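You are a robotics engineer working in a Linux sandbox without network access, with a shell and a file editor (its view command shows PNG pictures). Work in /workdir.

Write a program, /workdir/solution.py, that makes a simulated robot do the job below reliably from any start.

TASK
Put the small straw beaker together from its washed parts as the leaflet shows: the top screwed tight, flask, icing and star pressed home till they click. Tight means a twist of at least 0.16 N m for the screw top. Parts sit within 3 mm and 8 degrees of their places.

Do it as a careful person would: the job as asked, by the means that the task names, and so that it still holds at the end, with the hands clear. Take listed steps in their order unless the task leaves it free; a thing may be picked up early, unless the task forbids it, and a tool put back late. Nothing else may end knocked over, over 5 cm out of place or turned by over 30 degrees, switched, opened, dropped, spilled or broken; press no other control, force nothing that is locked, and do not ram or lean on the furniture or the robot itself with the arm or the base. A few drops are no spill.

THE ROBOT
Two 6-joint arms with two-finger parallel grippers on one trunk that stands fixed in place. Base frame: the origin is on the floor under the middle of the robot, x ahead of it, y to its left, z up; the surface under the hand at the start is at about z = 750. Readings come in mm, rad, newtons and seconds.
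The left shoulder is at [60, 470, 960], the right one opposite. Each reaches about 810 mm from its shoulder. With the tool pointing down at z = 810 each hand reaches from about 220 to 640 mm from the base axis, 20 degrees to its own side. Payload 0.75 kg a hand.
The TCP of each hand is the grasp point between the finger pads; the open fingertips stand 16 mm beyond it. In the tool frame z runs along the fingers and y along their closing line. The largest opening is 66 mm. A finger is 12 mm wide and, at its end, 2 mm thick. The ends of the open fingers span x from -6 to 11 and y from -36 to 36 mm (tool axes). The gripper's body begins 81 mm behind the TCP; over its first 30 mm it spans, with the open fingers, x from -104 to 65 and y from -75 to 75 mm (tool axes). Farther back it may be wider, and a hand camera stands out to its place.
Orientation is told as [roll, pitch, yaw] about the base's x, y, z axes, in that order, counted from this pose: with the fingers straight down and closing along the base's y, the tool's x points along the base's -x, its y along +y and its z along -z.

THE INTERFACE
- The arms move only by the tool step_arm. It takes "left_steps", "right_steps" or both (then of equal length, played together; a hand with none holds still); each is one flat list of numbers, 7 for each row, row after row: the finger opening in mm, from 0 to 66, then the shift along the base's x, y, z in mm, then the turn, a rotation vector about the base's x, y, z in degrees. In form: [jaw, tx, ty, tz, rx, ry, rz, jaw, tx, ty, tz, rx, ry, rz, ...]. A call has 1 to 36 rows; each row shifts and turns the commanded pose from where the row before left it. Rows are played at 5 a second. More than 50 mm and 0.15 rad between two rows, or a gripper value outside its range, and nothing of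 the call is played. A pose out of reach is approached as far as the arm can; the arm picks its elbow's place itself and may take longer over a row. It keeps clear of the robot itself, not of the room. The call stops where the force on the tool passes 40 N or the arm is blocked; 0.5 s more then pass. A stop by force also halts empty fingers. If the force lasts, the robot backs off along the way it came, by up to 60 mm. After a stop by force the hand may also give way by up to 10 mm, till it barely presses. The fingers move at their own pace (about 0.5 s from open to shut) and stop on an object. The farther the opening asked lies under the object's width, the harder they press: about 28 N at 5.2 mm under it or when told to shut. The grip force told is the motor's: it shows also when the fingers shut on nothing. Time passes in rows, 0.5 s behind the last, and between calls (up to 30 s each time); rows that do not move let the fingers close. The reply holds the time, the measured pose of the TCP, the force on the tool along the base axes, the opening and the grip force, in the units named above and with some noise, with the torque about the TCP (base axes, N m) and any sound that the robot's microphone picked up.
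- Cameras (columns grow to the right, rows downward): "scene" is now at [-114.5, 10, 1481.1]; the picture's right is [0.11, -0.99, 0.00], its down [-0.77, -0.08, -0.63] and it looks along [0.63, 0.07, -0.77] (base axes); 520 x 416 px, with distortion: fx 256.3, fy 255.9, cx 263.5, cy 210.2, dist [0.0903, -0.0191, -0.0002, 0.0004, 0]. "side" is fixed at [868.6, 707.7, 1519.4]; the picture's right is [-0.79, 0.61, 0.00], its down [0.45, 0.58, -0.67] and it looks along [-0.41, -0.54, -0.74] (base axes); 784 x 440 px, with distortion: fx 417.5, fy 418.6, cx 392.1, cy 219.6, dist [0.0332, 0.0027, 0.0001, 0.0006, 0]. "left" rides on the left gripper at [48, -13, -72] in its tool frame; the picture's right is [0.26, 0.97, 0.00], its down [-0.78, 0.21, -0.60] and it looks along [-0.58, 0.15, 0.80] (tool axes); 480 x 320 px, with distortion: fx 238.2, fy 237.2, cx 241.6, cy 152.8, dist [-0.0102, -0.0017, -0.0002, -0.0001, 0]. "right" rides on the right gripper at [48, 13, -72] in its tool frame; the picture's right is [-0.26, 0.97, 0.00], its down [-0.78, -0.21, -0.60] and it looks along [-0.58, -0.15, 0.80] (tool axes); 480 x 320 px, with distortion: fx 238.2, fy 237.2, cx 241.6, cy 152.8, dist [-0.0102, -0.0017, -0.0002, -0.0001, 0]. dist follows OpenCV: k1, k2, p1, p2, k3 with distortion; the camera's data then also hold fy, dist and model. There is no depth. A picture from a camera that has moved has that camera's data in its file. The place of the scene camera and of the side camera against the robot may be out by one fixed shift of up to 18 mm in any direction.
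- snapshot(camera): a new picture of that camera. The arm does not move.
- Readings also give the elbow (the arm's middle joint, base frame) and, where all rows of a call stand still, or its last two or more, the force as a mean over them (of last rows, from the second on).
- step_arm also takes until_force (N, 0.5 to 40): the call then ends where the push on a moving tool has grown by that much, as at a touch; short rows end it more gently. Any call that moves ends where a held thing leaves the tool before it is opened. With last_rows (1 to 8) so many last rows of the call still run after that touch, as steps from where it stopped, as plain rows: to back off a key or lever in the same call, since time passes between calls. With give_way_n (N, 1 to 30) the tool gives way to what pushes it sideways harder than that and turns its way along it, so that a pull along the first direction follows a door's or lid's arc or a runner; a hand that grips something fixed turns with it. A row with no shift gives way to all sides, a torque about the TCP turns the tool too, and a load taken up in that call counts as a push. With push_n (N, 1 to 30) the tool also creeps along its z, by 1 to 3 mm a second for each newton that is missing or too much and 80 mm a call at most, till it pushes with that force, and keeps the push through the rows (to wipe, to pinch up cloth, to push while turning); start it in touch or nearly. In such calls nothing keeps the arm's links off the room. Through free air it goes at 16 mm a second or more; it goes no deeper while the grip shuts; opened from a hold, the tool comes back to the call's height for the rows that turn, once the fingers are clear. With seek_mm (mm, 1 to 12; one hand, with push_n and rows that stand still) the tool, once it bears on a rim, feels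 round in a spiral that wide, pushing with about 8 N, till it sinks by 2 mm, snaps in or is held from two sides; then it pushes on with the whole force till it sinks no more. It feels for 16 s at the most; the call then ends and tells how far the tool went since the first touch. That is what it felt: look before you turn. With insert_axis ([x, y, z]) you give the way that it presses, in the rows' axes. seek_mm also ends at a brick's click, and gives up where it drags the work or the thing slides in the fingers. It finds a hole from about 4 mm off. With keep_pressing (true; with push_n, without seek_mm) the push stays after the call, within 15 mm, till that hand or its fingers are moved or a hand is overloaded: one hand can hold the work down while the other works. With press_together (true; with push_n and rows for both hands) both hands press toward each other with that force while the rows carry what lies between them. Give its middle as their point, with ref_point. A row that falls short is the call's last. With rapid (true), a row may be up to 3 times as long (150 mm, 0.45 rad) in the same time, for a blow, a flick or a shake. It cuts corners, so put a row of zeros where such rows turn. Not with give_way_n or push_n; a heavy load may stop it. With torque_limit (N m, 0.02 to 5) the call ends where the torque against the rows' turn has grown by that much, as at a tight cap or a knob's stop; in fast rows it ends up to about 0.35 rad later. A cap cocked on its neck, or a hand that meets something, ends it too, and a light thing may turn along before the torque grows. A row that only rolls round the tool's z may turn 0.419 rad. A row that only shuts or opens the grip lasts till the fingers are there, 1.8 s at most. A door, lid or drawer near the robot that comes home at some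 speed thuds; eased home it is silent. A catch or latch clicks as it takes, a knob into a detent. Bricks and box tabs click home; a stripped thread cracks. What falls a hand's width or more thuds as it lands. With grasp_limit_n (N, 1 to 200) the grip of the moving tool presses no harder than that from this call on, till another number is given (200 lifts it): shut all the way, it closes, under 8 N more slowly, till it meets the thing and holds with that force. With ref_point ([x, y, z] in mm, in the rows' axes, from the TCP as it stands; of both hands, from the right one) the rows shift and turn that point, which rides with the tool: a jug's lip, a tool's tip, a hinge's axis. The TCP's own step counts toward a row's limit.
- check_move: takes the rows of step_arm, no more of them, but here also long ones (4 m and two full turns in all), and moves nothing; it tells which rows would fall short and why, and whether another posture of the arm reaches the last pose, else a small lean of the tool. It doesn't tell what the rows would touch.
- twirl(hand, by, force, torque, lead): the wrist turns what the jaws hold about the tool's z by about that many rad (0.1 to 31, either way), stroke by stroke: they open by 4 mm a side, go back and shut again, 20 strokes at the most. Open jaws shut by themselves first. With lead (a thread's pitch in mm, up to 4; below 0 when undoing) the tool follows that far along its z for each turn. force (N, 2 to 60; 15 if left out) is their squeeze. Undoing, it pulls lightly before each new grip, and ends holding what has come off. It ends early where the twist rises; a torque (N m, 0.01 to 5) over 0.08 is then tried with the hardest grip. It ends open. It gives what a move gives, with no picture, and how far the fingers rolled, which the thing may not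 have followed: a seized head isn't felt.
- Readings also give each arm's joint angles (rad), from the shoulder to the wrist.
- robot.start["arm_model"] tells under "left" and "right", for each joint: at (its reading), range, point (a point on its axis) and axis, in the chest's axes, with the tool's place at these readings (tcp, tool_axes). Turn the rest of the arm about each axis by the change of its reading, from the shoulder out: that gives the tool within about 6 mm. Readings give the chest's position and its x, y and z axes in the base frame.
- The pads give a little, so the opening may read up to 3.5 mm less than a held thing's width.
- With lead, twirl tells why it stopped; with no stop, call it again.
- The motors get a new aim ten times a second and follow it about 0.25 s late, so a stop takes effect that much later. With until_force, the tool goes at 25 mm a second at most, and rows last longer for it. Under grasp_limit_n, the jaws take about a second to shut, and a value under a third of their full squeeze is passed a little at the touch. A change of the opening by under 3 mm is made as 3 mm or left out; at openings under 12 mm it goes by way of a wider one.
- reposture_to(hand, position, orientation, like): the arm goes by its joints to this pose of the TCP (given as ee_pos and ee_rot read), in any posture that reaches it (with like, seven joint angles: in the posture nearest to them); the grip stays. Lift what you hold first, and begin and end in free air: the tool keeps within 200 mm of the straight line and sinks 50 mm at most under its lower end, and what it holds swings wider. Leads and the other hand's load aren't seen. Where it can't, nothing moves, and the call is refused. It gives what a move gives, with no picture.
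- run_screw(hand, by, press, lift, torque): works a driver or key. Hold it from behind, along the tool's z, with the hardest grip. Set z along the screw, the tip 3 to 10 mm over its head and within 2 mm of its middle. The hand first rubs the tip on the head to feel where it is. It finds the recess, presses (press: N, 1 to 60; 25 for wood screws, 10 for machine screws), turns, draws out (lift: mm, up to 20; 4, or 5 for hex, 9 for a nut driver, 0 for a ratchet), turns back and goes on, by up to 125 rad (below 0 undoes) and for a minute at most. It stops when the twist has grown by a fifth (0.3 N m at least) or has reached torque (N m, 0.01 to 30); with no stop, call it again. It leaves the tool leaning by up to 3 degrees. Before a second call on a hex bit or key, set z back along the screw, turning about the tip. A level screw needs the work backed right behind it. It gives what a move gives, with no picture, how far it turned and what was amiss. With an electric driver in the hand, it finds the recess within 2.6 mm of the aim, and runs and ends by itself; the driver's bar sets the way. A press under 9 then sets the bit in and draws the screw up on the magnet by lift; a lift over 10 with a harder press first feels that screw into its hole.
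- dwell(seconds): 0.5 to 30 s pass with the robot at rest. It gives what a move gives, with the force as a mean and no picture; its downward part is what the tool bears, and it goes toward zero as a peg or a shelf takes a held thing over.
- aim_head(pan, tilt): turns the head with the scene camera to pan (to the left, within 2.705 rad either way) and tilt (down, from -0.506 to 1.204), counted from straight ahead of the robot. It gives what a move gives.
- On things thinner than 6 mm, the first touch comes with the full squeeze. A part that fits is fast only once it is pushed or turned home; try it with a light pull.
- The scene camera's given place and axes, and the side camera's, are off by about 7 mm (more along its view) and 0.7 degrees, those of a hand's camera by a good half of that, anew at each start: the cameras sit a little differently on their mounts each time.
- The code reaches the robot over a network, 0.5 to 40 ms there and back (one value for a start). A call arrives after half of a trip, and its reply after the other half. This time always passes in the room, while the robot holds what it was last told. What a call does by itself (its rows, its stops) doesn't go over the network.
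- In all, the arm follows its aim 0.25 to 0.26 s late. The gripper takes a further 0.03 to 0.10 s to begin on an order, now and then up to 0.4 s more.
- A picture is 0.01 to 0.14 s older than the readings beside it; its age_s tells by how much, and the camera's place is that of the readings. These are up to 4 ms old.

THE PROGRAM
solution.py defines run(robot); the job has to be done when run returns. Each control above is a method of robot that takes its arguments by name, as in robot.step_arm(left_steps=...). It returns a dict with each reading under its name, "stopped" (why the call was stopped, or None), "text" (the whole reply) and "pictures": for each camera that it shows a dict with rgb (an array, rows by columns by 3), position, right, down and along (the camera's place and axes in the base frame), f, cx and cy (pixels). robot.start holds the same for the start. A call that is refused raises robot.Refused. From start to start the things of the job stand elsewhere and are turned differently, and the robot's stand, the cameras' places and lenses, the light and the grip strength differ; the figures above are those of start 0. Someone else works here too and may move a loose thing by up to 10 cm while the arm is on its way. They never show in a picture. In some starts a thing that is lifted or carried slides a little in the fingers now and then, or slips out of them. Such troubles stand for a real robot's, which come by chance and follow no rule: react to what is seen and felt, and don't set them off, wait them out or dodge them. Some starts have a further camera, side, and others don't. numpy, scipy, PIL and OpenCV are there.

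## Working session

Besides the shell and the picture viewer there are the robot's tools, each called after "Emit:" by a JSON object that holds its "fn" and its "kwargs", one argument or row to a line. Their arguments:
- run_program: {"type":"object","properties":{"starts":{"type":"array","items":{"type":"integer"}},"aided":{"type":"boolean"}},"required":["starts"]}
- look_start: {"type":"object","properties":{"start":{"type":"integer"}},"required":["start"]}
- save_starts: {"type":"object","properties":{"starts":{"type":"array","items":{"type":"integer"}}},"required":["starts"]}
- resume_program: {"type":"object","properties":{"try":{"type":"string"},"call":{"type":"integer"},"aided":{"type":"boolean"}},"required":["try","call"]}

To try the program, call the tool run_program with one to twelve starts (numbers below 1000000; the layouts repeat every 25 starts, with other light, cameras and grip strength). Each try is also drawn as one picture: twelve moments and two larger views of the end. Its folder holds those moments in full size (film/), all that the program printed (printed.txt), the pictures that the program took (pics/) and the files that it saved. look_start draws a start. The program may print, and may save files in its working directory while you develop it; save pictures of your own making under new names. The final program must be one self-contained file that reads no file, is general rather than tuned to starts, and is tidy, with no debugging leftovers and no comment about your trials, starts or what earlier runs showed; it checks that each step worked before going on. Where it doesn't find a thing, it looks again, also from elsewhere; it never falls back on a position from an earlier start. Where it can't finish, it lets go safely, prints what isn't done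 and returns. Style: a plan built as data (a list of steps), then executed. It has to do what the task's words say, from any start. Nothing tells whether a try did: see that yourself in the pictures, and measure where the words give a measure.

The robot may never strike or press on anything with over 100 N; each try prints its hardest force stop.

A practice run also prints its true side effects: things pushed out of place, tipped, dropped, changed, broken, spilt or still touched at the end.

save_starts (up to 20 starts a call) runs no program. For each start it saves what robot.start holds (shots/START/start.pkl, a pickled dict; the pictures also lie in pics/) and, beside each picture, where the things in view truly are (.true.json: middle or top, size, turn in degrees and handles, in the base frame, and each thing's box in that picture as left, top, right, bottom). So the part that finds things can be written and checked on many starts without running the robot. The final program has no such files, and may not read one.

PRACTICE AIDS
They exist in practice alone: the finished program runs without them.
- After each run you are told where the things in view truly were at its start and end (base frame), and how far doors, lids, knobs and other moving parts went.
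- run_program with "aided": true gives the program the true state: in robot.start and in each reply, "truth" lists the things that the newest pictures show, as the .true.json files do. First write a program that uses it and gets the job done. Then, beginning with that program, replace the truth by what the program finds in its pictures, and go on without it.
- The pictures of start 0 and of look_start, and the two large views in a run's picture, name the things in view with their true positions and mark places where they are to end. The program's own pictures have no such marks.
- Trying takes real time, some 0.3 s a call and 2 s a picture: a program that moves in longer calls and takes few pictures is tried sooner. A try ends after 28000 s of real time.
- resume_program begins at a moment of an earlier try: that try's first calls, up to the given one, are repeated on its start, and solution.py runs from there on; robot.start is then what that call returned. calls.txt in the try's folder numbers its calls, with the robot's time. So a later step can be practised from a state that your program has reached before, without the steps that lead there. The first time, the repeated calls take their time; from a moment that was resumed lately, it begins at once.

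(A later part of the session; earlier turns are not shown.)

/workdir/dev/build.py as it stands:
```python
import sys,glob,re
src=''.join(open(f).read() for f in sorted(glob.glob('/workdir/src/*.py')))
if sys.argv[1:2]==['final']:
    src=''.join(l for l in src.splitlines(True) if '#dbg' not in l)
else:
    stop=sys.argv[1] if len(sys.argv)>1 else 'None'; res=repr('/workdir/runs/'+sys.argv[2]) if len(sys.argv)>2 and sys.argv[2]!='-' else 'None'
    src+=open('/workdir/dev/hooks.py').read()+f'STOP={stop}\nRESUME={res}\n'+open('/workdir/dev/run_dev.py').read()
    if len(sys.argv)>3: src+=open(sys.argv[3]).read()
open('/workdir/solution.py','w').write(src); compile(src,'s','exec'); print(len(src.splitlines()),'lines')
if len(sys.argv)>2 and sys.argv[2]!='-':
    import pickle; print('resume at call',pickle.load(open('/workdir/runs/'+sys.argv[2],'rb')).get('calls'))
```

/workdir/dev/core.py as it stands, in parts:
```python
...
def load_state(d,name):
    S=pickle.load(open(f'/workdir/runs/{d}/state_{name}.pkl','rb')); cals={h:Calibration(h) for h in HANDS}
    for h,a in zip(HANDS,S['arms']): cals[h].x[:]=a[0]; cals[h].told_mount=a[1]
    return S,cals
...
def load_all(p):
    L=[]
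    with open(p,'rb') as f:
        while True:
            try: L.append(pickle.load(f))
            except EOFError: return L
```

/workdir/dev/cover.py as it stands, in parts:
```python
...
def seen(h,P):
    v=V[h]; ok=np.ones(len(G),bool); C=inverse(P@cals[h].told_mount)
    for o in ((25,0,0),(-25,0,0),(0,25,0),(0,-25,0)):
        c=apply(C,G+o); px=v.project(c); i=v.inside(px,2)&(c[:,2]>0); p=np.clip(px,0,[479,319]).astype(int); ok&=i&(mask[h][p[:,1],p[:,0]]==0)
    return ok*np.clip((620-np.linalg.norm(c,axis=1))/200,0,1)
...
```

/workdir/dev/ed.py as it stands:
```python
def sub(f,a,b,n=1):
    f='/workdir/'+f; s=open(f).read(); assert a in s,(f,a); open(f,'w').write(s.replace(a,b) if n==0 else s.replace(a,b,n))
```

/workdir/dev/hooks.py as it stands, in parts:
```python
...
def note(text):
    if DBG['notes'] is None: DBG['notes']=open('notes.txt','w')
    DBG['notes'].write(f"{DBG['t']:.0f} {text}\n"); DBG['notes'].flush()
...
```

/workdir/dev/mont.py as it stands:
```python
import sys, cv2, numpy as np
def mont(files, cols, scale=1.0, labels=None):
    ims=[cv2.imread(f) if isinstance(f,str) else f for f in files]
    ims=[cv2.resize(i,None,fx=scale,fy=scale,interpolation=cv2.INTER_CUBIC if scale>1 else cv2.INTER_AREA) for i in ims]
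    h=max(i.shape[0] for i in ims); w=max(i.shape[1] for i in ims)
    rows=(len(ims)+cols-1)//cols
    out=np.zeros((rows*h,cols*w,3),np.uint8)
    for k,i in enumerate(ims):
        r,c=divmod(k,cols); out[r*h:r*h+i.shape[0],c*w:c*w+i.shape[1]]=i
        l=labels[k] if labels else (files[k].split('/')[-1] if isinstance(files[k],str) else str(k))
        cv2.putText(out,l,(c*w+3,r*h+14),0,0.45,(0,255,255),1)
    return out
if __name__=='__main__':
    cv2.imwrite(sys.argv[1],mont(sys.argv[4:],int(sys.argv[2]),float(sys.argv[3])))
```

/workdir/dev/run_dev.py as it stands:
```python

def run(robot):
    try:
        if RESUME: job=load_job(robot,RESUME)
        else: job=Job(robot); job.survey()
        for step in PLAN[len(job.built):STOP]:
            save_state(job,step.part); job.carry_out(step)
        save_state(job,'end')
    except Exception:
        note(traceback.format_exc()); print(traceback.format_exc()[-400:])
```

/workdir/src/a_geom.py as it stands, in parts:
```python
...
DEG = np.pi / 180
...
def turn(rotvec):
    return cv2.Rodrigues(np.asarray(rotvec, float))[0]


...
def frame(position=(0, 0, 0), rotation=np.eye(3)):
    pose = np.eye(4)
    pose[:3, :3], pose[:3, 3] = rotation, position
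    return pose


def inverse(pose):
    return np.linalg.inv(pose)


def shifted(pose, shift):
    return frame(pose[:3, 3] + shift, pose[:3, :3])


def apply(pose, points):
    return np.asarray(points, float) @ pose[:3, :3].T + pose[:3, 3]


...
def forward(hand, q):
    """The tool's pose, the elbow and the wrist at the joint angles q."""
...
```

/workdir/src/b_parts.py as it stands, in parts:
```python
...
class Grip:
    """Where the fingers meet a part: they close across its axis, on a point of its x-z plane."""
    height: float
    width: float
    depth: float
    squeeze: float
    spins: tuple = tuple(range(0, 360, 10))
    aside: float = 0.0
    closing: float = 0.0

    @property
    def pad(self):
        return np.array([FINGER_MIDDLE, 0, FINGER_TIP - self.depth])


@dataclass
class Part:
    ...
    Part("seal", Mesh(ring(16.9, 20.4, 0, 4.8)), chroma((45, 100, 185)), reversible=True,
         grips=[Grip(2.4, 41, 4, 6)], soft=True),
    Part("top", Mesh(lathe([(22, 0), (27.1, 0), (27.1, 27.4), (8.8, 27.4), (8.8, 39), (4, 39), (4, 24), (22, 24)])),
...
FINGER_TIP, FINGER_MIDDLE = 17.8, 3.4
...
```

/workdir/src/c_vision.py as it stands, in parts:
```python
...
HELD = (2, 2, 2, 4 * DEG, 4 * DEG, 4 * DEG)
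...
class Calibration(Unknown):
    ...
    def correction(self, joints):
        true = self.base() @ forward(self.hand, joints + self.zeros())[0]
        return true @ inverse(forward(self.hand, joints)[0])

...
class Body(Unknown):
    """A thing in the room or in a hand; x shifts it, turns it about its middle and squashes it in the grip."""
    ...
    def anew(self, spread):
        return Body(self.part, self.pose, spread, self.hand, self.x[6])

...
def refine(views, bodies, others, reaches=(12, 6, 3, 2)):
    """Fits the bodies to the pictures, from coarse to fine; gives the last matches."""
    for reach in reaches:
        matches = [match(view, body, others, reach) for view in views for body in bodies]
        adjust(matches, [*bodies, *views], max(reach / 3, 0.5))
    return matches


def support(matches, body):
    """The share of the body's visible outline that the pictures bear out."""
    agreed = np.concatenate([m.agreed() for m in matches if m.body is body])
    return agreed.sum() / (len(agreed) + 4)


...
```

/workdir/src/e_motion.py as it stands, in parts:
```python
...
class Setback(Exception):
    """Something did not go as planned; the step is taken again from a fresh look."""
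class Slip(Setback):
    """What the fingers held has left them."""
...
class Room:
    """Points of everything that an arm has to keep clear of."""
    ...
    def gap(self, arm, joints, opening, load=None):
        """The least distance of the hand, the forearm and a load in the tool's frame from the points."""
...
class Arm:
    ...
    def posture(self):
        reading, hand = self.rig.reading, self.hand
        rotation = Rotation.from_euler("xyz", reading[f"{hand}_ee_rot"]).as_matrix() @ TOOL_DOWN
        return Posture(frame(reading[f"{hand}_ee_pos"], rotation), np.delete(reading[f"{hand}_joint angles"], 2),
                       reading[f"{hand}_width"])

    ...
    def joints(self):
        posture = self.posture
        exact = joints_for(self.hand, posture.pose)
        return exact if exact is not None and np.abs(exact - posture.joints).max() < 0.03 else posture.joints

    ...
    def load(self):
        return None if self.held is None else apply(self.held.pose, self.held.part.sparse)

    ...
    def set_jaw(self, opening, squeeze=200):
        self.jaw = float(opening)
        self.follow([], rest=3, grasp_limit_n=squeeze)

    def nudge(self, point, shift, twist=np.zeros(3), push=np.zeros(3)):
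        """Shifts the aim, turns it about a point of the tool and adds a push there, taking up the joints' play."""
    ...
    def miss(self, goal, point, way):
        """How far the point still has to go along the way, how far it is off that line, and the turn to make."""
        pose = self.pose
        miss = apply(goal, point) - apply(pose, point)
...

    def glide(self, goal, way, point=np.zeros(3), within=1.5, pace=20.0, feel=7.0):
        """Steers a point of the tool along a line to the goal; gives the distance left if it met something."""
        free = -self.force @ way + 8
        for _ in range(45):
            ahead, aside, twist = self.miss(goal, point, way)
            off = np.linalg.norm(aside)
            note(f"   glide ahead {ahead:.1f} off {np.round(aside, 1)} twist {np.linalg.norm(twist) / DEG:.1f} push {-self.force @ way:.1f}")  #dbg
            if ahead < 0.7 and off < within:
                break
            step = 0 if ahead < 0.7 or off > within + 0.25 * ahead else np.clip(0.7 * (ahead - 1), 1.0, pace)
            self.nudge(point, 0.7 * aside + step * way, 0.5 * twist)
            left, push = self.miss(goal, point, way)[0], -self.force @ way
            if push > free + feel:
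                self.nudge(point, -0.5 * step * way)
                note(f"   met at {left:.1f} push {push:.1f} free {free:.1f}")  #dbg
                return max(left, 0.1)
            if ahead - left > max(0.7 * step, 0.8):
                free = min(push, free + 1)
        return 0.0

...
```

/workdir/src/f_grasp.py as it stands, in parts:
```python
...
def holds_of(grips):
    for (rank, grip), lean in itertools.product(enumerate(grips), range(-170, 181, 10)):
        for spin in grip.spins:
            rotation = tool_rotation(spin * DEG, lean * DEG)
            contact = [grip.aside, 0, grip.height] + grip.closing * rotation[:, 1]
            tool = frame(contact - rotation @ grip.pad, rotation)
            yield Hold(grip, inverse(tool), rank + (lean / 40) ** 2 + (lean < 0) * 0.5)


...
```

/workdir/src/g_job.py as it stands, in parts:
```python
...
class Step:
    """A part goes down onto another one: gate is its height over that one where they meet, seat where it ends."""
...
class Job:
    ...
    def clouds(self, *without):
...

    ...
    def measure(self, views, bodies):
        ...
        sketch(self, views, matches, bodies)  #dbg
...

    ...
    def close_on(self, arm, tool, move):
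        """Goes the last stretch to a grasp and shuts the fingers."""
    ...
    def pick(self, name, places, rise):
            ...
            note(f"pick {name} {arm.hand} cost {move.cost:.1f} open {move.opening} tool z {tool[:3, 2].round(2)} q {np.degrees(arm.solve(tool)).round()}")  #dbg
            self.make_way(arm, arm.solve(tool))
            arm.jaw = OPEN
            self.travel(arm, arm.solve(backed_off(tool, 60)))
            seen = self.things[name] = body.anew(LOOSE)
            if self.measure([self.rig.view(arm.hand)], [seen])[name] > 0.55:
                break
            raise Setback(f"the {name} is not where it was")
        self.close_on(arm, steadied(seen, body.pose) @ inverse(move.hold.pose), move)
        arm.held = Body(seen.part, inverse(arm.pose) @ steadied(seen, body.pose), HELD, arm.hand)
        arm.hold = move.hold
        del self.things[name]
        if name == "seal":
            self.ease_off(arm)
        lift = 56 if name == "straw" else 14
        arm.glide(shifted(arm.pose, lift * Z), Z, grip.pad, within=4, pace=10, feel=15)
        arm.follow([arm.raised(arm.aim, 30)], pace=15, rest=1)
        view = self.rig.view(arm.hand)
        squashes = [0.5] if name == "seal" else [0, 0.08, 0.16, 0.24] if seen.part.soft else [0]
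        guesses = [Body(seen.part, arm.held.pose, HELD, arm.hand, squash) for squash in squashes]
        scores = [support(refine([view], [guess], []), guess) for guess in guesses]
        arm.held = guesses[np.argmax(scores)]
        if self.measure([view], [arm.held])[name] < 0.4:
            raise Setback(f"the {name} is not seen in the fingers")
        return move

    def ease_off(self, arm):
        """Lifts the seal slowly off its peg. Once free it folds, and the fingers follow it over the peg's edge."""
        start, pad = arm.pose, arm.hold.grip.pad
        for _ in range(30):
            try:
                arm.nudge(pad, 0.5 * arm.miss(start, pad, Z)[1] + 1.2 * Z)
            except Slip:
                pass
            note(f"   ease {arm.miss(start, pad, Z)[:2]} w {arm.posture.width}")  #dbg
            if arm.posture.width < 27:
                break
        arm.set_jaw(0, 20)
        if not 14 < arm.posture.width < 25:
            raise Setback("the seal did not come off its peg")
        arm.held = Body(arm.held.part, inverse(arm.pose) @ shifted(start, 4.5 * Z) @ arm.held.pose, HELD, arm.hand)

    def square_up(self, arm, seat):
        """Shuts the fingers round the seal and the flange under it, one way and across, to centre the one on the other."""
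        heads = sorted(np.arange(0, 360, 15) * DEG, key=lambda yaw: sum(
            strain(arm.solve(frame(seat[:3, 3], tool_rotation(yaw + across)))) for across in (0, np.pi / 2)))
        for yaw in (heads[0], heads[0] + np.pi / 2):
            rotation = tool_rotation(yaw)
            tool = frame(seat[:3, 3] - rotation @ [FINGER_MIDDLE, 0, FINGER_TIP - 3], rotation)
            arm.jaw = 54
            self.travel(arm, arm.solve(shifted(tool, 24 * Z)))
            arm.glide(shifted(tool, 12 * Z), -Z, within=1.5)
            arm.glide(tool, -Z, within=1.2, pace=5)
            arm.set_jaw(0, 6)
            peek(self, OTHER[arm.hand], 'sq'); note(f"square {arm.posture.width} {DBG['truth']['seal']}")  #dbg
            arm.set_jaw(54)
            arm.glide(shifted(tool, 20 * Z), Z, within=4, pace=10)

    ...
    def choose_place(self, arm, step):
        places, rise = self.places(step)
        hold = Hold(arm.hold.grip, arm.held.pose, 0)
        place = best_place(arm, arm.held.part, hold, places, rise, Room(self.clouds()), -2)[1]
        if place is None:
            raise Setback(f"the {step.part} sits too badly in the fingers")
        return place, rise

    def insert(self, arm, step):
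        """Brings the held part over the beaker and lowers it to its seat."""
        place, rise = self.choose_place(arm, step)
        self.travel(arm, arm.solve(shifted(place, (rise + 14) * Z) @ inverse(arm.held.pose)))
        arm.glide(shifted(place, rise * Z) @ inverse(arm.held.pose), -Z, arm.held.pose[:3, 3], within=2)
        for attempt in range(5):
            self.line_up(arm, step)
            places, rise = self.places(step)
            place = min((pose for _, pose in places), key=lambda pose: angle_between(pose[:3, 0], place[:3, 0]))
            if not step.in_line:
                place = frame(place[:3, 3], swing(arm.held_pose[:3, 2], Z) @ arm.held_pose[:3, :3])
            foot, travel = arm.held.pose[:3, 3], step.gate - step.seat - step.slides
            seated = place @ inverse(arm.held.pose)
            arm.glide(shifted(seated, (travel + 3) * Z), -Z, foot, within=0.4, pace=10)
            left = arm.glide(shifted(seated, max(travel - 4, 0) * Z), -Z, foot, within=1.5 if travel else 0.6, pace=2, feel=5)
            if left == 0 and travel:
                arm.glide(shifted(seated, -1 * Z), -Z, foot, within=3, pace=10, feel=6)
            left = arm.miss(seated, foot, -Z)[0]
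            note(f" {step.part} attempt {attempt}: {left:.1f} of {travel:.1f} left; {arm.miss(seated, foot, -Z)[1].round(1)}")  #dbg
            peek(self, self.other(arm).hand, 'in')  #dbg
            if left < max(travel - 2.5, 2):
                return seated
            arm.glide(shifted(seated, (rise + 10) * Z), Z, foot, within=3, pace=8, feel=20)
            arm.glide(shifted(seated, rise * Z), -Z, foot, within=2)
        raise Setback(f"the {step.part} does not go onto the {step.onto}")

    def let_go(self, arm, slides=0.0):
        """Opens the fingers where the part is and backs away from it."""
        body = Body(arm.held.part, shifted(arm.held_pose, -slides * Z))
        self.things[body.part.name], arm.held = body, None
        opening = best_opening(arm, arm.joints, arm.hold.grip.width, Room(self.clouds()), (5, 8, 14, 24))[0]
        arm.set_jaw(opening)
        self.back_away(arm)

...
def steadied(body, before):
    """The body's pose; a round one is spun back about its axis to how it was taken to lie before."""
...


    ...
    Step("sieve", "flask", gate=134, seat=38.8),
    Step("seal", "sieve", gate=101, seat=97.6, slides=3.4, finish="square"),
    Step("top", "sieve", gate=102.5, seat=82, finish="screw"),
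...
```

View /workdir/start0/pics/000_side.png

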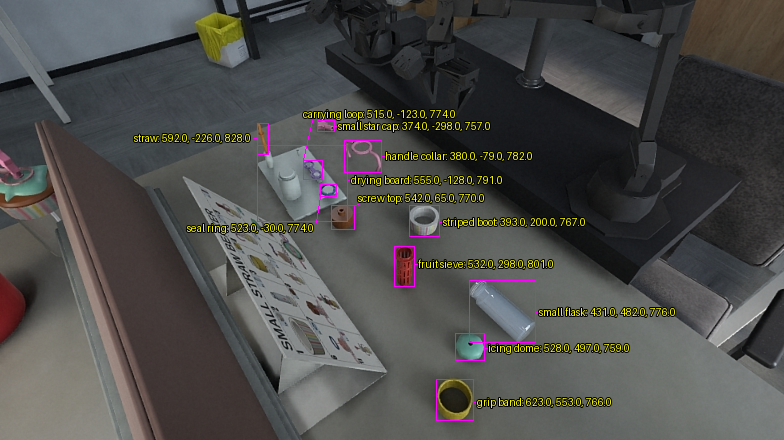

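```bash
cd /workdir; ls view pics start0 shots/0 shots/0/pics; python - <<'E'
import json,glob
D={}
for f in sorted(glob.glob('/workdir/shots/0/pics/*.true.json')):
    j=json.load(open(f)); j=j if isinstance(j,list) else j.get('things',j)
    for t in j: D[t['name']]=t
for t in D.values(): print({k:v for k,v in t.items() if k!='box'})
E
```

```text
pics:

shots/0:
pics
start.pkl

shots/0/pics:
000_left.json
000_left.png
000_left.true.json
000_right.json
000_right.png
000_right.true.json
000_scene.json
000_scene.png
000_scene.true.json
000_side.json
000_side.png
000_side.true.json

start0:
pics

view:
a.png
b.png
cams.pkl
fit.pkl
{'name': 'striped boot', 'centre': [393.0, 200.0, 767.0], 'size': [72.0, 72.0, 35.0], 'yaw': -32.0, 'tilt': 0, 'foot_top_z': [750.0, 785.0]}
{'name': 'grip band', 'centre': [623.0, 553.0, 766.0], 'size': [60.0, 60.0, 32.0], 'yaw': 165.0, 'tilt': 0, 'foot_top_z': [750.0, 782.0]}
{'name': 'handle collar', 'centre': [380.0, -79.0, 782.0], 'size': [134.0, 56.0, 67.0], 'yaw': 105.0, 'tilt': 0, 'foot_top_z': [749.0, 815.0]}
{'name': 'fruit sieve', 'centre': [532.0, 298.0, 801.0], 'size': [41.0, 41.0, 102.0], 'yaw': 67.0, 'tilt': 0, 'foot_top_z': [750.0, 851.0]}
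{'name': 'seal ring', 'centre': [523.0, -30.0, 774.0], 'size': [41.0, 41.0, 5.0], 'yaw': -95.0, 'tilt': 0, 'foot_top_z': [772.0, 777.0]}
{'name': 'straw', 'centre': [592.0, -226.0, 828.0], 'size': [15.0, 15.0, 140.0], 'yaw': -95.0, 'tilt': 0, 'foot_top_z': [758.0, 898.0]}
{'name': 'carrying loop', 'centre': [515.0, -123.0, 774.0], 'size': [78.0, 30.0, 5.0], 'yaw': -95.0, 'tilt': 0, 'foot_top_z': [772.0, 777.0]}
{'name': 'small flask', 'centre': [431.0, 482.0, 776.0], 'size': [52.0, 52.0, 134.0], 'yaw': -87.0, 'tilt': 90, 'foot_top_z': [750.0, 802.0]}
{'name': 'screw top', 'centre': [542.0, 65.0, 770.0], 'size': [55.0, 55.0, 40.0], 'yaw': 173.0, 'tilt': 0, 'foot_top_z': [750.0, 789.0]}
{'name': 'icing dome', 'centre': [528.0, 497.0, 759.0], 'size': [52.0, 52.0, 18.0], 'yaw': -134.0, 'tilt': 0, 'foot_top_z': [750.0, 767.0]}
{'name': 'small star cap', 'centre': [374.0, -298.0, 757.0], 'size': [40.0, 15.0, 58.0], 'yaw': 24.0, 'tilt': 93, 'foot_top_z': [748.0, 766.0]}
{'name': 'drying board', 'centre': [555.0, -128.0, 791.0], 'size': [260.0, 150.0, 82.0], 'yaw': -95.0, 'tilt': 0, 'foot_top_z': [750.0, 832.0]}
```

```bash
cd /workdir; cat > dev/e1.py <<'E'
from ed import sub
sub('src/b_parts.py','''    closing: float = 0.0

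    @property
    def pad(self):
        return np.array([FINGER_MIDDLE, 0, FINGER_TIP - self.depth])
''','''    closing: float = 0.0
    leans: tuple = tuple(range(-170, 181, 10))
    corner: float = 0.0

    @property
    def pad(self):
        return np.array([FINGER_MIDDLE + self.corner, 0, FINGER_TIP - self.depth])
''')
sub('src/b_parts.py','grips=[Grip(2.4, 41, 4, 6)], soft=True),','grips=[Grip(8.2, 3.5, 0, 200, closing=20, leans=(30,), corner=4.1)]),')
sub('src/f_grasp.py','''    for (rank, grip), lean in itertools.product(enumerate(grips), range(-170, 181, 10)):
        for spin in grip.spins:
''','''    for rank, grip in enumerate(grips):
        for lean, spin in itertools.product(grip.leans, grip.spins):
''')
s=open('/workdir/src/g_job.py').read()
a=s.index('    def ease_off'); b=s.index('    def square_up')
s=s[:a]+'''    def pinch(self, arm, tool, move):
        """Takes the seal by the top of its wall: the inner fingertip slides off the peg's edge into the gap."""
        pad = move.hold.grip.pad
        arm.jaw = 13
        arm.glide(shifted(tool, 4 * Z), -Z, pad, within=0.7)
        arm.glide(shifted(tool, -4.7 * Z), -Z, pad, within=1, pace=2.5, feel=4)
        arm.set_jaw(5)
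        for depth in (2, 1.5):
            arm.nudge(pad, -depth * Z)
        arm.set_jaw(0)
        note(f" pinched {arm.posture.width} at {arm.miss(tool, pad, -Z)[:2]}")  #dbg
        if not 1 < arm.posture.width < 6:
            raise Setback("the fingers missed")

'''+s[b:]
open('/workdir/src/g_job.py','w').write(s)
sub('src/g_job.py','''        self.close_on(arm, steadied(seen, body.pose) @ inverse(move.hold.pose), move)
''','''        (self.pinch if name == "seal" else self.close_on)(arm, steadied(seen, body.pose) @ inverse(move.hold.pose), move)
''')
sub('src/g_job.py','''        if name == "seal":
            self.ease_off(arm)
''','')
sub('src/g_job.py','squashes = [0.5] if name == "seal" else [0, 0.08','squashes = [0, 0.08')
sub('src/g_job.py','Step("seal", "sieve", gate=101, seat=97.6, slides=3.4, finish="square"),','Step("seal", "sieve", gate=101, seat=97.6),')
E
python dev/e1.py && python dev/build.py 6 019_start0/state_seal.pkl
```

```text
1499 lines
resume at call 352
```

Emit:
{"fn": "resume_program", "kwargs": {
  "try": "019_start0",
  "call": 352,
  "aided": true
}}

```text
start 0: the program ran to its end; ended at 415 s after 32 calls; force stops 0; side effects: sip seal is still touched; picture: runs/025_start0/film.png
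truly, at the start (base frame, mm): striped boot middle [393.0, 200.0, 767.0], turned -32.0 degrees; grip band middle [623.0, 553.0, 766.0], turned 165.0 degrees; handle collar middle [380.0, -79.0, 782.0], turned 105.0 degrees; fruit sieve middle [532.0, 298.0, 801.0], turned 67.0 degrees; seal ring middle [523.0, -30.0, 774.0], turned -95.0 degrees; straw middle [592.0, -226.0, 828.0], turned -95.0 degrees; carrying loop middle [515.0, -123.0, 774.0], turned -95.0 degrees; small flask middle [431.0, 482.0, 776.0], turned -87.0 degrees; screw top middle [542.0, 65.0, 770.0], turned 173.0 degrees; icing dome middle [528.0, 497.0, 759.0], turned -134.0 degrees; small star cap middle [374.0, -298.0, 757.0], turned 24.0 degrees; drying board middle [555.0, -128.0, 791.0], turned -95.0 degrees
truly, at the end (base frame, mm): striped boot middle [301.0, 51.0, 767.0], turned -40.0 degrees; grip band middle [301.0, 51.0, 801.0], turned 74.0 degrees; handle collar middle [302.0, 51.0, 837.0], turned -1.0 degrees; fruit sieve middle [301.0, 51.0, 845.0], turned 29.0 degrees; seal ring middle [520.0, -26.0, 812.0], turned -95.0 degrees; straw middle [591.0, -227.0, 828.0], turned -94.0 degrees; carrying loop middle [514.0, -125.0, 774.0], turned -94.0 degrees; small flask middle [301.0, 51.0, 822.0], turned -171.0 degrees; screw top middle [542.0, 65.0, 770.0], turned 173.0 degrees; icing dome middle [528.0, 497.0, 759.0], turned -134.0 degrees; small star cap middle [374.0, -298.0, 757.0], turned 24.0 degrees; drying board middle [553.0, -129.0, 791.0], turned -94.0 degrees; leaflet middle [774.0, 226.0, 883.0], turned -92.0 degrees
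ate(job,step.part); job.carry_out(step)
                               ~~~~~~~~~~~~~^^^^^^
  File "solution.py", line 1327, in carry_out
    arm = self.pick(step.part, *self.places(step)).arm
          ~~~~~~~~~^^^^^^^^^^^^^^^^^^^^^^^^^^^^^^^
  File "solution.py", line 1230, in pick
    raise Setback(f"the {name} is not seen in the fingers")
<run_path>.Setback: the seal is not seen in the fingers
```

```bash
cd /workdir; cat > dev/n.sh <<'E'
#!/bin/bash
# usage: n.sh [run-dir-pattern] [from-line] [count]
d=$(ls -d /workdir/runs/${1:-0}* | tail -1); echo $d; grep -v "glide ahead" $d/notes.txt | grep -v '^ ' | sed 's/np.float64//g; s/array//g; s/  */ /g' | cut -c1-200 | tail -n +${2:-1} | head -${3:-60}
E
dev/n.sh; ls runs/025_start0; rm -f view/a.png; python dev/mont.py view/a.png 2 0.7 runs/025_start0/m*.jpg
```

```text
/workdir/runs/025_start0
0 == seal call 352 cpu 0
0 pick seal right cost 2.2 open 27.5 tool z [ 0.22 0.45 -0.87] q [ 43. 51. 66. 14. 36. -30.]
392 m001 0.93 seal at [522.7 -28.6 772.1] tilt 0.5 d [0.6 0. 0.3] [ 0.4 -0.2 -1.6] sq 0.00 true-est [ 0.3 -1.4 -0.5] tilt 0
406 met at 2.4 push 5.7 free 0.6
410 pinched 2.5 at ((-7.7473302631285605), ([ 0.78717617, -4.69682945, 0. ]))
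415 m002 0.09 seal at [521.3 -30.6 808.3] tilt 4.9 d [ 1.6 -1.7 0.5] [0.1 4.5 0.1] sq -0.00 true-est [-1.4 4.4 1.3] tilt 23
415 Traceback (most recent call last):
<run_path>.Setback: the seal is not seen in the fingers

calls.txt
film
film.png
joints.pkl
m001_0_seal.jpg
m002_0_seal.jpg
notes.txt
pics
printed.txt
solution.py
state_seal.pkl
views.pkl
```

View /workdir/view/a.png

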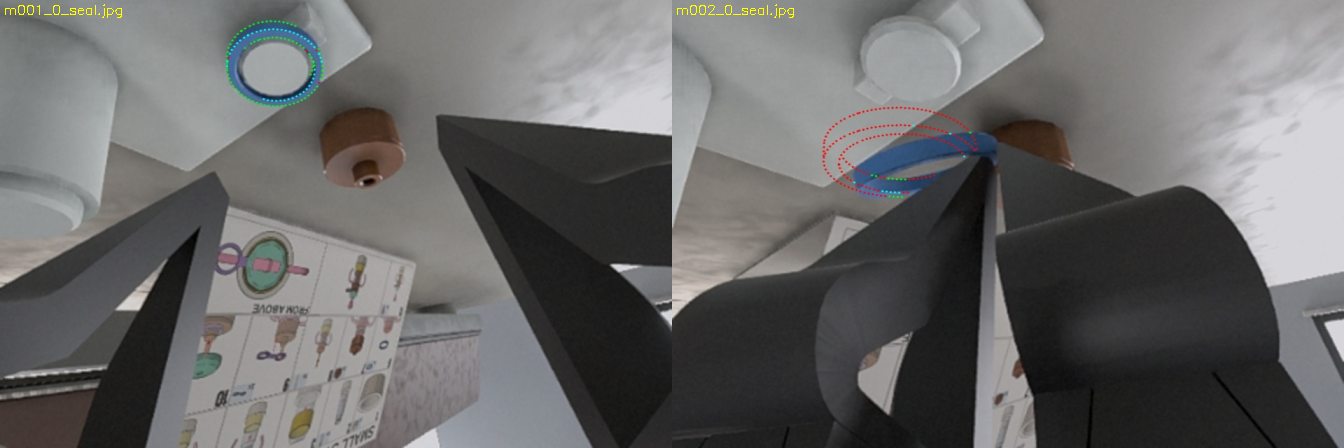

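```bash
cd /workdir; sed 's/np.float64//g; s/array//g; s/  */ /g' runs/025_start0/notes.txt | cut -c1-150 | head -50; python - <<'E'
import sys; sys.path.insert(0,'dev')
from core import *
L=load_all('/workdir/runs/025_start0/joints.pkl')
S,cals=load_state('025_start0','seal')
pad=np.array([7.5,0,17.8])
for h,t,aim,pose,q,F,T,n in L[-16:]:
    c=cals[h]; P=c.correction(q)@pose; A=c.correction(aim)@forward(h,aim)[0]
    print(round(t,1),apply(P,pad),apply(A,pad),F,(q-aim)*1000)
E
```

```text
0 == seal call 352 cpu 0
0 pick seal right cost 2.2 open 27.5 tool z [ 0.22 0.45 -0.87] q [ 43. 51. 66. 14. 36. -30.]
392 m001 0.93 seal at [522.7 -28.6 772.1] tilt 0.5 d [0.6 0. 0.3] [ 0.4 -0.2 -1.6] sq 0.00 true-est [ 0.3 -1.4 -0.5] tilt 0
392 glide ahead 55.3 off [ 9.8 21.5 0. ] twist 1.3 push 0.9
393 glide ahead 52.5 off [2.9 8. 0. ] twist 0.9 push 0.0
394 glide ahead 32.7 off [1. 3.1 0. ] twist 0.0 push 1.3
395 glide ahead 11.6 off [1.3 0.5 0. ] twist 0.0 push 0.6
395 glide ahead 5.0 off [ 0.8 -0.8 0. ] twist 0.0 push 0.9
396 glide ahead 1.5 off [ 0.1 -1. 0. ] twist 0.0 push 0.6
397 glide ahead 0.9 off [ 0.1 -1.3 0. ] twist 0.0 push 1.0
398 glide ahead -0.0 off [-0.5 -0.2 0. ] twist 0.0 push -1.4
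398 glide ahead 8.7 off [-0.5 -0.2 0. ] twist 0.0 push -1.4
398 glide ahead 6.4 off [1.2 0.2 0. ] twist 0.0 push 0.5
399 glide ahead 3.9 off [ 0.7 -0.1 0. ] twist 0.0 push 0.6
400 glide ahead 2.6 off [ 0.5 -0.1 0. ] twist 0.0 push 2.1
401 glide ahead 2.6 off [-0.5 -0.7 0. ] twist 0.0 push 2.2
401 glide ahead 2.6 off [-1.7 -1.5 0. ] twist 0.0 push 3.7
402 glide ahead 2.6 off [-1.4 -1.1 0. ] twist 0.8 push 1.3
403 glide ahead 2.4 off [-0.1 1.1 0. ] twist 0.0 push 0.8
404 glide ahead 2.4 off [-0.6 1.2 0. ] twist 0.0 push 2.4
404 glide ahead 2.3 off [-0.4 1.4 0. ] twist 0.0 push 3.1
405 glide ahead 2.2 off [-0.5 1.4 0. ] twist 0.0 push 4.3
406 met at 2.4 push 5.7 free 0.6
410 pinched 2.5 at ((-7.7473302631285605), ([ 0.78717617, -4.69682945, 0. ]))
410 glide ahead 14.0 off [0. 0. 0.] twist 0.0 push -3.1
411 glide ahead 11.3 off [1.4 1. 0. ] twist 0.0 push 2.4
412 glide ahead 9.0 off [3.4 2.5 0. ] twist 1.3 push 2.0
413 glide ahead 3.4 off [1.1 0.9 0. ] twist 0.9 push 2.0
413 glide ahead -0.3 off [-0.3 -0.9 0. ] twist 0.0 push 1.3
415 m002 0.09 seal at [521.3 -30.6 808.3] tilt 4.9 d [ 1.6 -1.7 0.5] [0.1 4.5 0.1] sq -0.00 true-est [-1.4 4.4 1.3] tilt 23
415 Traceback (most recent call last):
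 File "solution.py", line 1496, in run
 save_state(job,step.part); job.carry_out(step)
 ~~~~~~~~~~~~~^^^^^^
 File "solution.py", line 1327, in carry_out
 arm = self.pick(step.part, *self.places(step)).arm
 ~~~~~~~~~^^^^^^^^^^^^^^^^^^^^^^^^^^^^^^^
 File "solution.py", line 1230, in pick
 raise Setback(f"the {name} is not seen in the fingers")
<run_path>.Setback: the seal is not seen in the fingers

402.0 [506.28 -18.6  778.21] [510.86 -18.78 788.6 ] [3.7 4.1 1.3] [ -4.02  17.59   0.63  45.85   5.21 -40.07]
402.7 [504.95 -20.8  778.  ] [506.96 -17.38 788.3 ] [3.1 2.5 0.8] [-10.94  15.2    4.71  46.28   4.33 -48.56]
403.6 [505.38 -20.95 777.96] [507.24 -16.32 779.05] [-1.  -0.6  2.4] [-11.84  -7.89  19.17  42.93   4.59 -45.61]
404.3 [505.26 -21.17 777.95] [506.9  -15.44 778.08] [-2.6 -2.7  3.1] [-13.34 -11.14  21.59  42.04   6.75 -45.2 ]
405.0 [505.37 -21.19 777.83] [506.61 -14.45 777.08] [-4.7 -4.5  4.3] [-14.81 -14.34  24.67  41.54   6.79 -44.29]
405.7 [506.15 -20.6  778.03] [506.25 -13.47 776.08] [-5.1 -5.7  5.7] [-16.44 -14.72  20.93  39.67  10.73 -41.82]
406.4 [506.04 -20.16 778.26] [507.29 -12.46 782.25] [-2.9 -4.5  0.8] [-16.52  -2.82  15.33  40.67  15.53 -39.83]
407.8 [505.26 -18.59 778.44] [507.29 -12.46 782.25] [-0.9 -1.2  0.9] [-13.17  -1.52  12.02  36.67  16.38 -35.95]
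408.5 [506.59 -16.14 778.11] [505.65 -13.67 773.46] [-1.3 -1.6  3.8] [-12.79 -11.63   9.88  45.3    6.09 -41.48]
409.2 [504.32 -14.81 773.92] [505.55 -13.78 771.79] [0.4 0.2 0.6] [ -9.17  -8.18  12.15  49.26   1.94 -43.46]
410.3 [504.04 -15.05 772.54] [505.55 -13.78 771.79] [-0.2 -0.5  3.1] [ -7.26  -6.1   11.45  39.22   1.67 -36.41]
411.2 [502.6  -16.05 775.27] [508.33 -11.73 793.93] [ 4.   4.  -2.4] [ -7.9   24.66  11.49  46.73   1.24 -46.33]
411.9 [500.67 -17.55 777.54] [509.87 -11.36 801.29] [ 2.1  1.2 -2. ] [ -5.78  25.62  23.53  42.81   0.28 -42.82]
412.6 [502.93 -15.91 783.16] [512.6   -9.99 806.88] [ 0.6  0.9 -2. ] [ -5.11  25.99  20.82  41.06   6.19 -39.37]
413.4 [504.32 -14.17 786.92] [510.76 -11.34 804.28] [ 3.6  3.7 -1.3] [ -5.84  24.65   5.58  44.36   9.5  -37.21]
414.7 [501.44 -15.32 810.07] [510.76 -11.34 834.28] [ 1.   0.5 -1.9] [ -5.39  30.3   14.18  47.24  10.88 -50.13]
```

```bash
cd /workdir; cat > dev/e1.py <<'E'
from ed import sub
sub('src/e_motion.py','''        free = -self.force @ way + 8
''','''        free, stalled = -self.force @ way + 8, False
''')
sub('src/e_motion.py','''            step = 0 if ahead < 0.7 or off > within + 0.25 * ahead else np.clip(0.7 * (ahead - 1), 1.0, pace)
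            self.nudge(point, 0.7 * aside + step * way, 0.5 * twist)
            left, push = self.miss(goal, point, way)[0], -self.force @ way
''','''            step = np.clip(0.7 * (ahead - 1), 1.0, pace)
            if stalled:
                self.nudge(point, step * way)
            else:
                step *= ahead >= 0.7 and off < within + 0.25 * ahead
                self.nudge(point, 0.7 * aside + step * way, 0.5 * twist)
            left, push = self.miss(goal, point, way)[0], -self.force @ way
            stalled = step > 0 and left > 0.7 and ahead - left < 0.3 * step
''')
sub('src/g_job.py','''        view = self.rig.view(arm.hand)
        squashes = [0, 0.08, 0.16, 0.24] if seen.part.soft else [0]
        guesses = [Body(seen.part, arm.held.pose, HELD, arm.hand, squash) for squash in squashes]
        scores = [support(refine([view], [guess], []), guess) for guess in guesses]
        arm.held = guesses[np.argmax(scores)]
        if self.measure([view], [arm.held])[name] < 0.4:
            raise Setback(f"the {name} is not seen in the fingers")
        return move
''','''        self.look_in_hand(arm)
        return move

    def look_in_hand(self, arm):
        """Measures how the part sits in the fingers, where it may have swivelled, slid or given way."""
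        view, held, pad = self.rig.view(arm.hand), arm.held, arm.hold.grip.pad
        squashes = {held.x[6], 0.08, 0.16, 0.24} if held.part.soft else {0}
        best = (-1, None)
        for swivel, slide in sorted(itertools.product(range(-36, 37, 12), (0, 5, -4)), key=lambda at: abs(at[0]) + 2 * abs(at[1])):
            moved = frame(pad + slide * Z, turn(swivel * DEG * Y)) @ frame(-pad) @ held.pose
            for squash in squashes:
                guess = Body(held.part, moved, HELD, arm.hand, squash)
                best = max(best, (support(refine([view], [guess], []), guess), guess), key=lambda pair: pair[0])
            if best[0] > 0.75:
                break
        arm.held = best[1].anew(HELD)
        if self.measure([view], [arm.held])[held.part.name] < 0.4:
            raise Slip(f"the {held.part.name} is not seen in the fingers")
''')
E
python dev/e1.py && python dev/build.py 6 019_start0/state_seal.pkl
```

```text
1514 lines
resume at call 352
```

Emit:
{"fn": "resume_program", "kwargs": {
  "try": "019_start0",
  "call": 352,
  "aided": true
}}

```text
start 0: the program ran to its end; ended at 464 s after 82 calls; force stops 0; side effects: sip basket is still touched; sip seal is still touched; picture: runs/026_start0/film.png
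truly, at the start (base frame, mm): striped boot middle [393.0, 200.0, 767.0], turned -32.0 degrees; grip band middle [623.0, 553.0, 766.0], turned 165.0 degrees; handle collar middle [380.0, -79.0, 782.0], turned 105.0 degrees; fruit sieve middle [532.0, 298.0, 801.0], turned 67.0 degrees; seal ring middle [523.0, -30.0, 774.0], turned -95.0 degrees; straw middle [592.0, -226.0, 828.0], turned -95.0 degrees; carrying loop middle [515.0, -123.0, 774.0], turned -95.0 degrees; small flask middle [431.0, 482.0, 776.0], turned -87.0 degrees; screw top middle [542.0, 65.0, 770.0], turned 173.0 degrees; icing dome middle [528.0, 497.0, 759.0], turned -134.0 degrees; small star cap middle [374.0, -298.0, 757.0], turned 24.0 degrees; drying board middle [555.0, -128.0, 791.0], turned -95.0 degrees
truly, at the end (base frame, mm): striped boot middle [302.0, 48.0, 770.0], turned -38.0 degrees; grip band middle [302.0, 46.0, 804.0], turned 76.0 degrees; handle collar middle [303.0, 42.0, 839.0], turned 2.0 degrees; fruit sieve middle [303.0, 37.0, 892.0], turned 35.0 degrees; seal ring middle [301.0, 33.0, 941.0], turned -79.0 degrees; straw middle [592.0, -227.0, 828.0], turned -94.0 degrees; carrying loop middle [514.0, -125.0, 774.0], turned -94.0 degrees; small flask middle [303.0, 44.0, 825.0], turned -169.0 degrees; screw top middle [542.0, 65.0, 770.0], turned 173.0 degrees; icing dome middle [528.0, 497.0, 759.0], turned -134.0 degrees; small star cap middle [374.0, -298.0, 757.0], turned 24.0 degrees; drying board middle [554.0, -129.0, 791.0], turned -94.0 degrees
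```

```bash
cd /workdir; dev/n.sh; cat > dev/m.sh <<'E'
#!/bin/bash
# usage: m.sh cols scale [glob] [run pattern]
d=$(ls -d /workdir/runs/${4:-0}* | tail -1); rm -f /workdir/view/a.png; python /workdir/dev/mont.py /workdir/view/a.png $1 $2 $(eval ls $d/${3:-m*}.jpg)
E
chmod +x dev/m.sh; cat dev/mont.py; dev/m.sh 3 0.5
```

```text
/workdir/runs/026_start0
0 == seal call 352 cpu 0
0 pick seal right cost 2.2 open 27.5 tool z [ 0.22 0.45 -0.87] q [ 43. 51. 66. 14. 36. -30.]
391 m001 0.94 seal at [522.7 -28.6 772.2] tilt 0.1 d [ 0.6 -0. 0.5] [ 0.1 -0.1 -1.6] sq -0.00 true-est [ 0.3 -1.4 -0.6] tilt 0
402 met at 2.4 push 4.9 free 0.7
406 pinched 2.0 at ((-2.6730052535568802), ([-2.95641958, -2.12071526, 0. ]))
410 m002 0.97 seal at [523.1 -27.6 814. ] tilt 4.6 d [ 0. 0. -0.] [-0.1 -0.1 -0. ] sq -0.00 true-est [ 2.7 -1.4 -1.4] tilt 5
430 m005 0.91 seal at [298.1 50.2 907.1] tilt 1.2 d [ 0.4 -0.3 0.6] [-0.4 -0.1 0.1] sq -0.00 true-est [ 2.9 -1.2 0.5] tilt 2
430 m005 0.88 boot at [300.1 51.9 748.7] tilt 0.3 d [ 1.1 -0.4 0.1] [ 0. -0. -0.4] sq 0.00 true-est [ 1. -0.8 0.7] tilt 0
430 m005 0.75 flask at [299.5 50.6 754.4] tilt 0.3 d [ 0.2 -0.7 -0.2] [ 0.1 -0. 0.2] sq 0.00 true-est [1.9 0.3 1.1] tilt 0
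430 m005 0.65 band at [298.9 52.5 783.9] tilt 0.6 d [ 0.6 -0.8 -0.1] [-0. -0.1 0.2] sq -0.00 true-est [ 2.1 -1.4 1.3] tilt 0
430 m005 0.84 collar at [299.6 51.6 864.6] tilt 0.6 d [ 0.7 -0.1 0.4] [ 0.1 -0.2 0.1] sq -0.00 true-est [ 2.2 -0.7 -1.3] tilt 0
430 m005 0.37 sieve at [298. 51.7 793. ] tilt 0.4 d [-0. -1.2 0. ] [-0.2 0. 0.7] sq 0.00 true-est [ 2.6 -0.6 1.5] tilt 0
456 seal attempt 0: -0.4 of 3.4 left; [-0.1 -2.4 0. ]
456 truth sieve [302.0, 51.0, 845.0] 0° [794.0, 896.0]; seal [301.0, 52.0, 894.0] 0° [891.0, 896.0]
464 m008 0.07 seal at [304.8 59.5 890.2] tilt 1.7 d [5.9 5.6 0.1] [ 0. -0.3 -0.3] sq -0.00 true-est [ -3.8 -26.4 48.4] tilt 4
464 == end call 434 cpu 6
import sys, cv2, numpy as np
def mont(files, cols, scale=1.0, labels=None):
    ims=[cv2.imread(f) if isinstance(f,str) else f for f in files]
    ims=[cv2.resize(i,None,fx=scale,fy=scale,interpolation=cv2.INTER_CUBIC if scale>1 else cv2.INTER_AREA) for i in ims]
    h=max(i.shape[0] for i in ims); w=max(i.shape[1] for i in ims)
    rows=(len(ims)+cols-1)//cols
    out=np.zeros((rows*h,cols*w,3),np.uint8)
    for k,i in enumerate(ims):
        r,c=divmod(k,cols); out[r*h:r*h+i.shape[0],c*w:c*w+i.shape[1]]=i
        l=labels[k] if labels else (files[k].split('/')[-1] if isinstance(files[k],str) else str(k))
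        cv2.putText(out,l,(c*w+3,r*h+14),0,0.45,(0,255,255),1)
    return out
if __name__=='__main__':
    cv2.imwrite(sys.argv[1],mont(sys.argv[4:],int(sys.argv[2]),float(sys.argv[3])))
```

View /workdir/view/a.png

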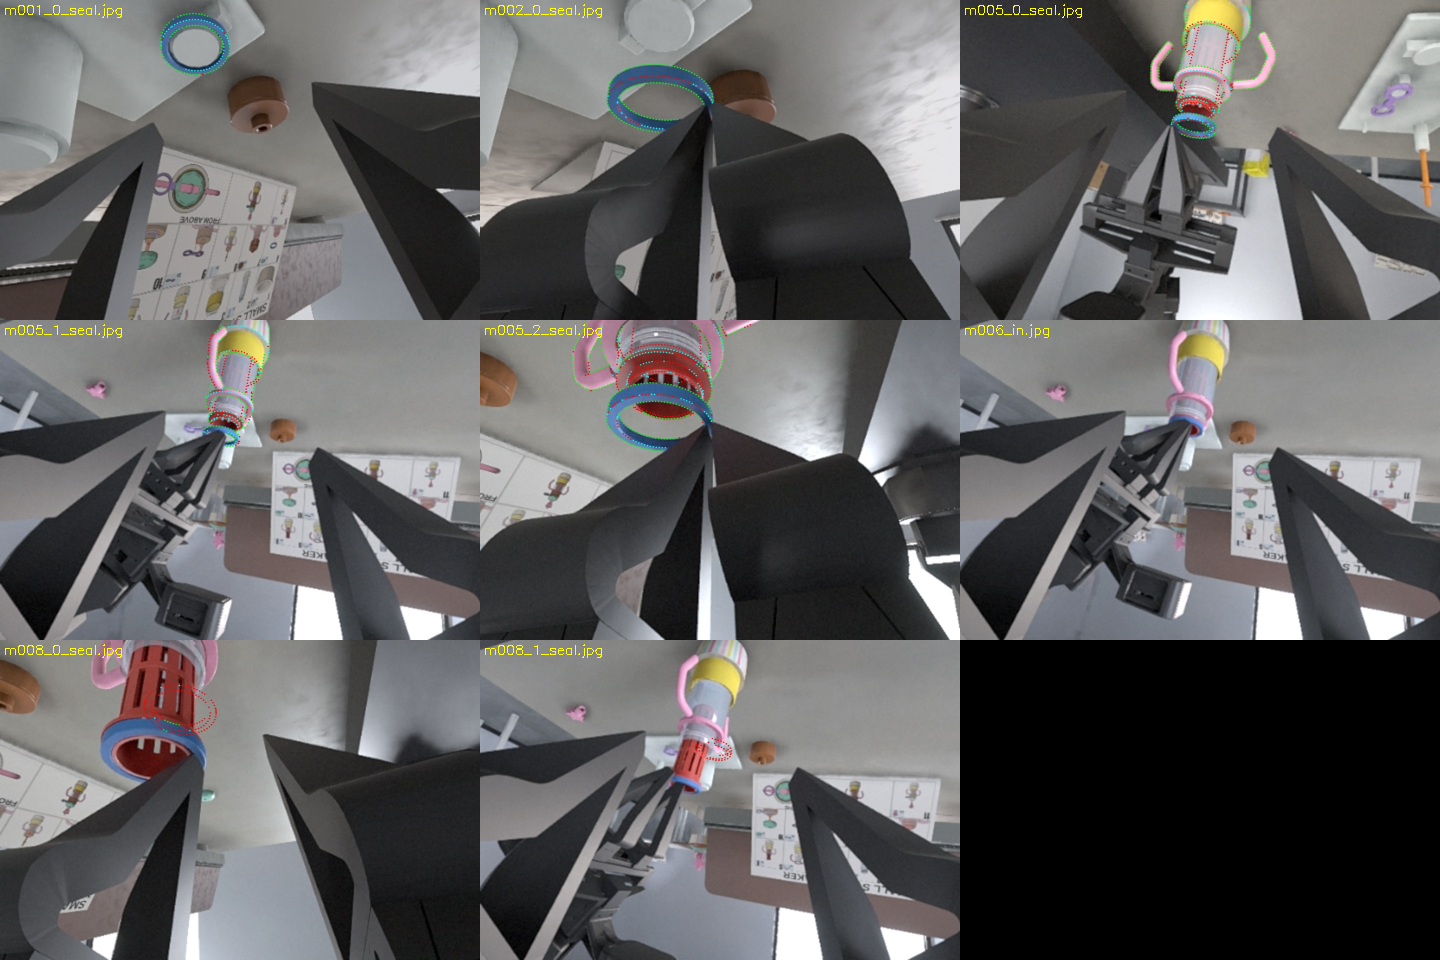

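```bash
cd /workdir; sed 's/np.float64//g; s/array//g; s/  */ /g' runs/026_start0/notes.txt | cut -c1-150 | awk '$1>=430' | grep -v m005 | head -70
```

```text
430 glide ahead 10.1 off [0.7 1.3 0. ] twist 1.2 push -0.3
432 glide ahead 9.2 off [-1. -1.3 0. ] twist 0.8 push 1.8
433 glide ahead 3.1 off [-1.7 -1.1 0. ] twist 0.0 push 1.1
434 glide ahead 2.2 off [-1.4 -0.5 0. ] twist 0.0 push -0.5
434 glide ahead 2.2 off [-1.4 -0.4 0. ] twist 0.0 push -0.5
435 glide ahead 1.9 off [ 0.5 -0.8 0. ] twist 0.0 push -0.2
436 glide ahead 0.8 off [1.1 0.2 0. ] twist 0.0 push -0.4
436 glide ahead 0.7 off [ 1.4 -0.3 0. ] twist 0.0 push -0.2
437 glide ahead 0.8 off [ 1. -0.4 0. ] twist 0.0 push 0.2
438 glide ahead 0.9 off [ 0.8 -0.4 0. ] twist 0.0 push -0.4
438 glide ahead 1.2 off [ 0.2 -0.6 0. ] twist 0.0 push 1.7
439 glide ahead -0.7 off [-0.1 0.7 0. ] twist 0.0 push 0.3
440 glide ahead -1.0 off [-0.3 1.3 0. ] twist 0.0 push 0.2
441 glide ahead -0.2 off [-0.9 1. 0. ] twist 0.0 push 0.5
441 glide ahead -0.1 off [-0.9 0.9 0. ] twist 0.0 push -0.4
442 glide ahead 0.9 off [-0.6 -0. 0. ] twist 0.0 push 0.1
443 glide ahead -0.2 off [-0.8 -0.2 0. ] twist 0.0 push 0.4
444 glide ahead -0.7 off [-0.3 0.4 0. ] twist 0.0 push -0.5
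444 glide ahead -0.9 off [0.3 0.1 0. ] twist 0.0 push -0.4
444 glide ahead 5.5 off [0.3 0.1 0. ] twist 0.0 push -0.4
445 glide ahead 3.8 off [-0.2 -1.5 0. ] twist 0.7 push 0.0
446 glide ahead 1.9 off [ 0.5 -0.6 0. ] twist 0.0 push -0.5
446 glide ahead 0.8 off [ 0.7 -0.5 0. ] twist 0.0 push 0.9
447 glide ahead 1.3 off [ 0.8 -1.3 0. ] twist 0.0 push 0.9
448 glide ahead 0.2 off [ 0.5 -1.5 0. ] twist 0.0 push 0.5
449 glide ahead -0.1 off [ 0.6 -0.9 0. ] twist 0.0 push 0.1
449 glide ahead 0.9 off [ 0.6 -0.9 0. ] twist 0.0 push 0.1
449 glide ahead 0.9 off [ 0.7 -0.8 0. ] twist 0.0 push 0.3
450 glide ahead 0.9 off [ 0.5 -0.8 0. ] twist 0.7 push 1.6
451 glide ahead 1.0 off [ 0.4 -1.5 0. ] twist 1.0 push 5.8
452 glide ahead 1.0 off [ 0.2 -1.8 0. ] twist 1.3 push 6.1
452 glide ahead 1.0 off [ 0.3 -2. 0. ] twist 1.4 push 6.7
453 glide ahead 1.1 off [ 0.2 -2.2 0. ] twist 1.5 push 6.9
454 glide ahead 1.1 off [ 0.1 -2.3 0. ] twist 1.6 push 7.3
454 glide ahead 0.9 off [-0.4 -2.7 0. ] twist 1.7 push 7.6
455 glide ahead 0.8 off [-0.3 -2.6 0. ] twist 1.7 push 5.2
456 glide ahead 0.6 off [-0.1 -2.4 0. ] twist 1.6 push 8.1
456 seal attempt 0: -0.4 of 3.4 left; [-0.1 -2.4 0. ]
456 truth sieve [302.0, 51.0, 845.0] 0° [794.0, 896.0]; seal [301.0, 52.0, 894.0] 0° [891.0, 896.0]
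457 glide ahead 22.0 off [ 0. -0. 0.] twist 0.0 push -6.2
458 glide ahead 20.5 off [1.2 3.9 1.6] twist 1.0 push 1.6
459 glide ahead 15.8 off [-0.6 6.6 2.5] twist 1.3 push 1.6
460 glide ahead 8.0 off [-1.6 4.3 1.5] twist 0.9 push 1.7
460 glide ahead 3.7 off [-0. 1.3 0.5] twist 0.0 push 0.9
461 glide ahead 1.4 off [ 0.4 -0.2 -0. ] twist 0.0 push 1.6
462 glide ahead 1.1 off [0.4 0.1 0.1] twist 0.0 push 2.0
462 glide ahead 0.3 off [0.5 0.3 0.2] twist 0.0 push 2.5
464 m008 0.07 seal at [304.8 59.5 890.2] tilt 1.7 d [5.9 5.6 0.1] [ 0. -0.3 -0.3] sq -0.00 true-est [ -3.8 -26.4 48.4] tilt 4
464 == end call 434 cpu 6
```

```bash
cd /workdir; cat > dev/e1.py <<'E'
from ed import sub
sub('src/g_job.py','Step("seal", "sieve", gate=101, seat=97.6),','Step("seal", "sieve", gate=101, seat=97.6, slides=2.5, finish="square"),')
sub('src/g_job.py','''            left = arm.glide(shifted(seated, max(travel - 4, 0) * Z), -Z, foot, within=1.5 if travel else 0.6, pace=2, feel=5)
            if left == 0 and travel:
''','''            left = arm.glide(shifted(seated, max(travel - 4, 0) * Z), -Z, foot, within=0.7 if step.slides else 1.5, pace=2, feel=5)
            if left == 0 and not step.slides:
''')
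sub('src/g_job.py','''Room(self.clouds()), (5, 8, 14, 24))[0]''','''Room(self.clouds()),
                               (5,) if arm.hold.grip.corner else (5, 8, 14, 24))[0]''')
E
python dev/e1.py && python dev/build.py 7 019_start0/state_seal.pkl
```

```text
1515 lines
resume at call 352
```

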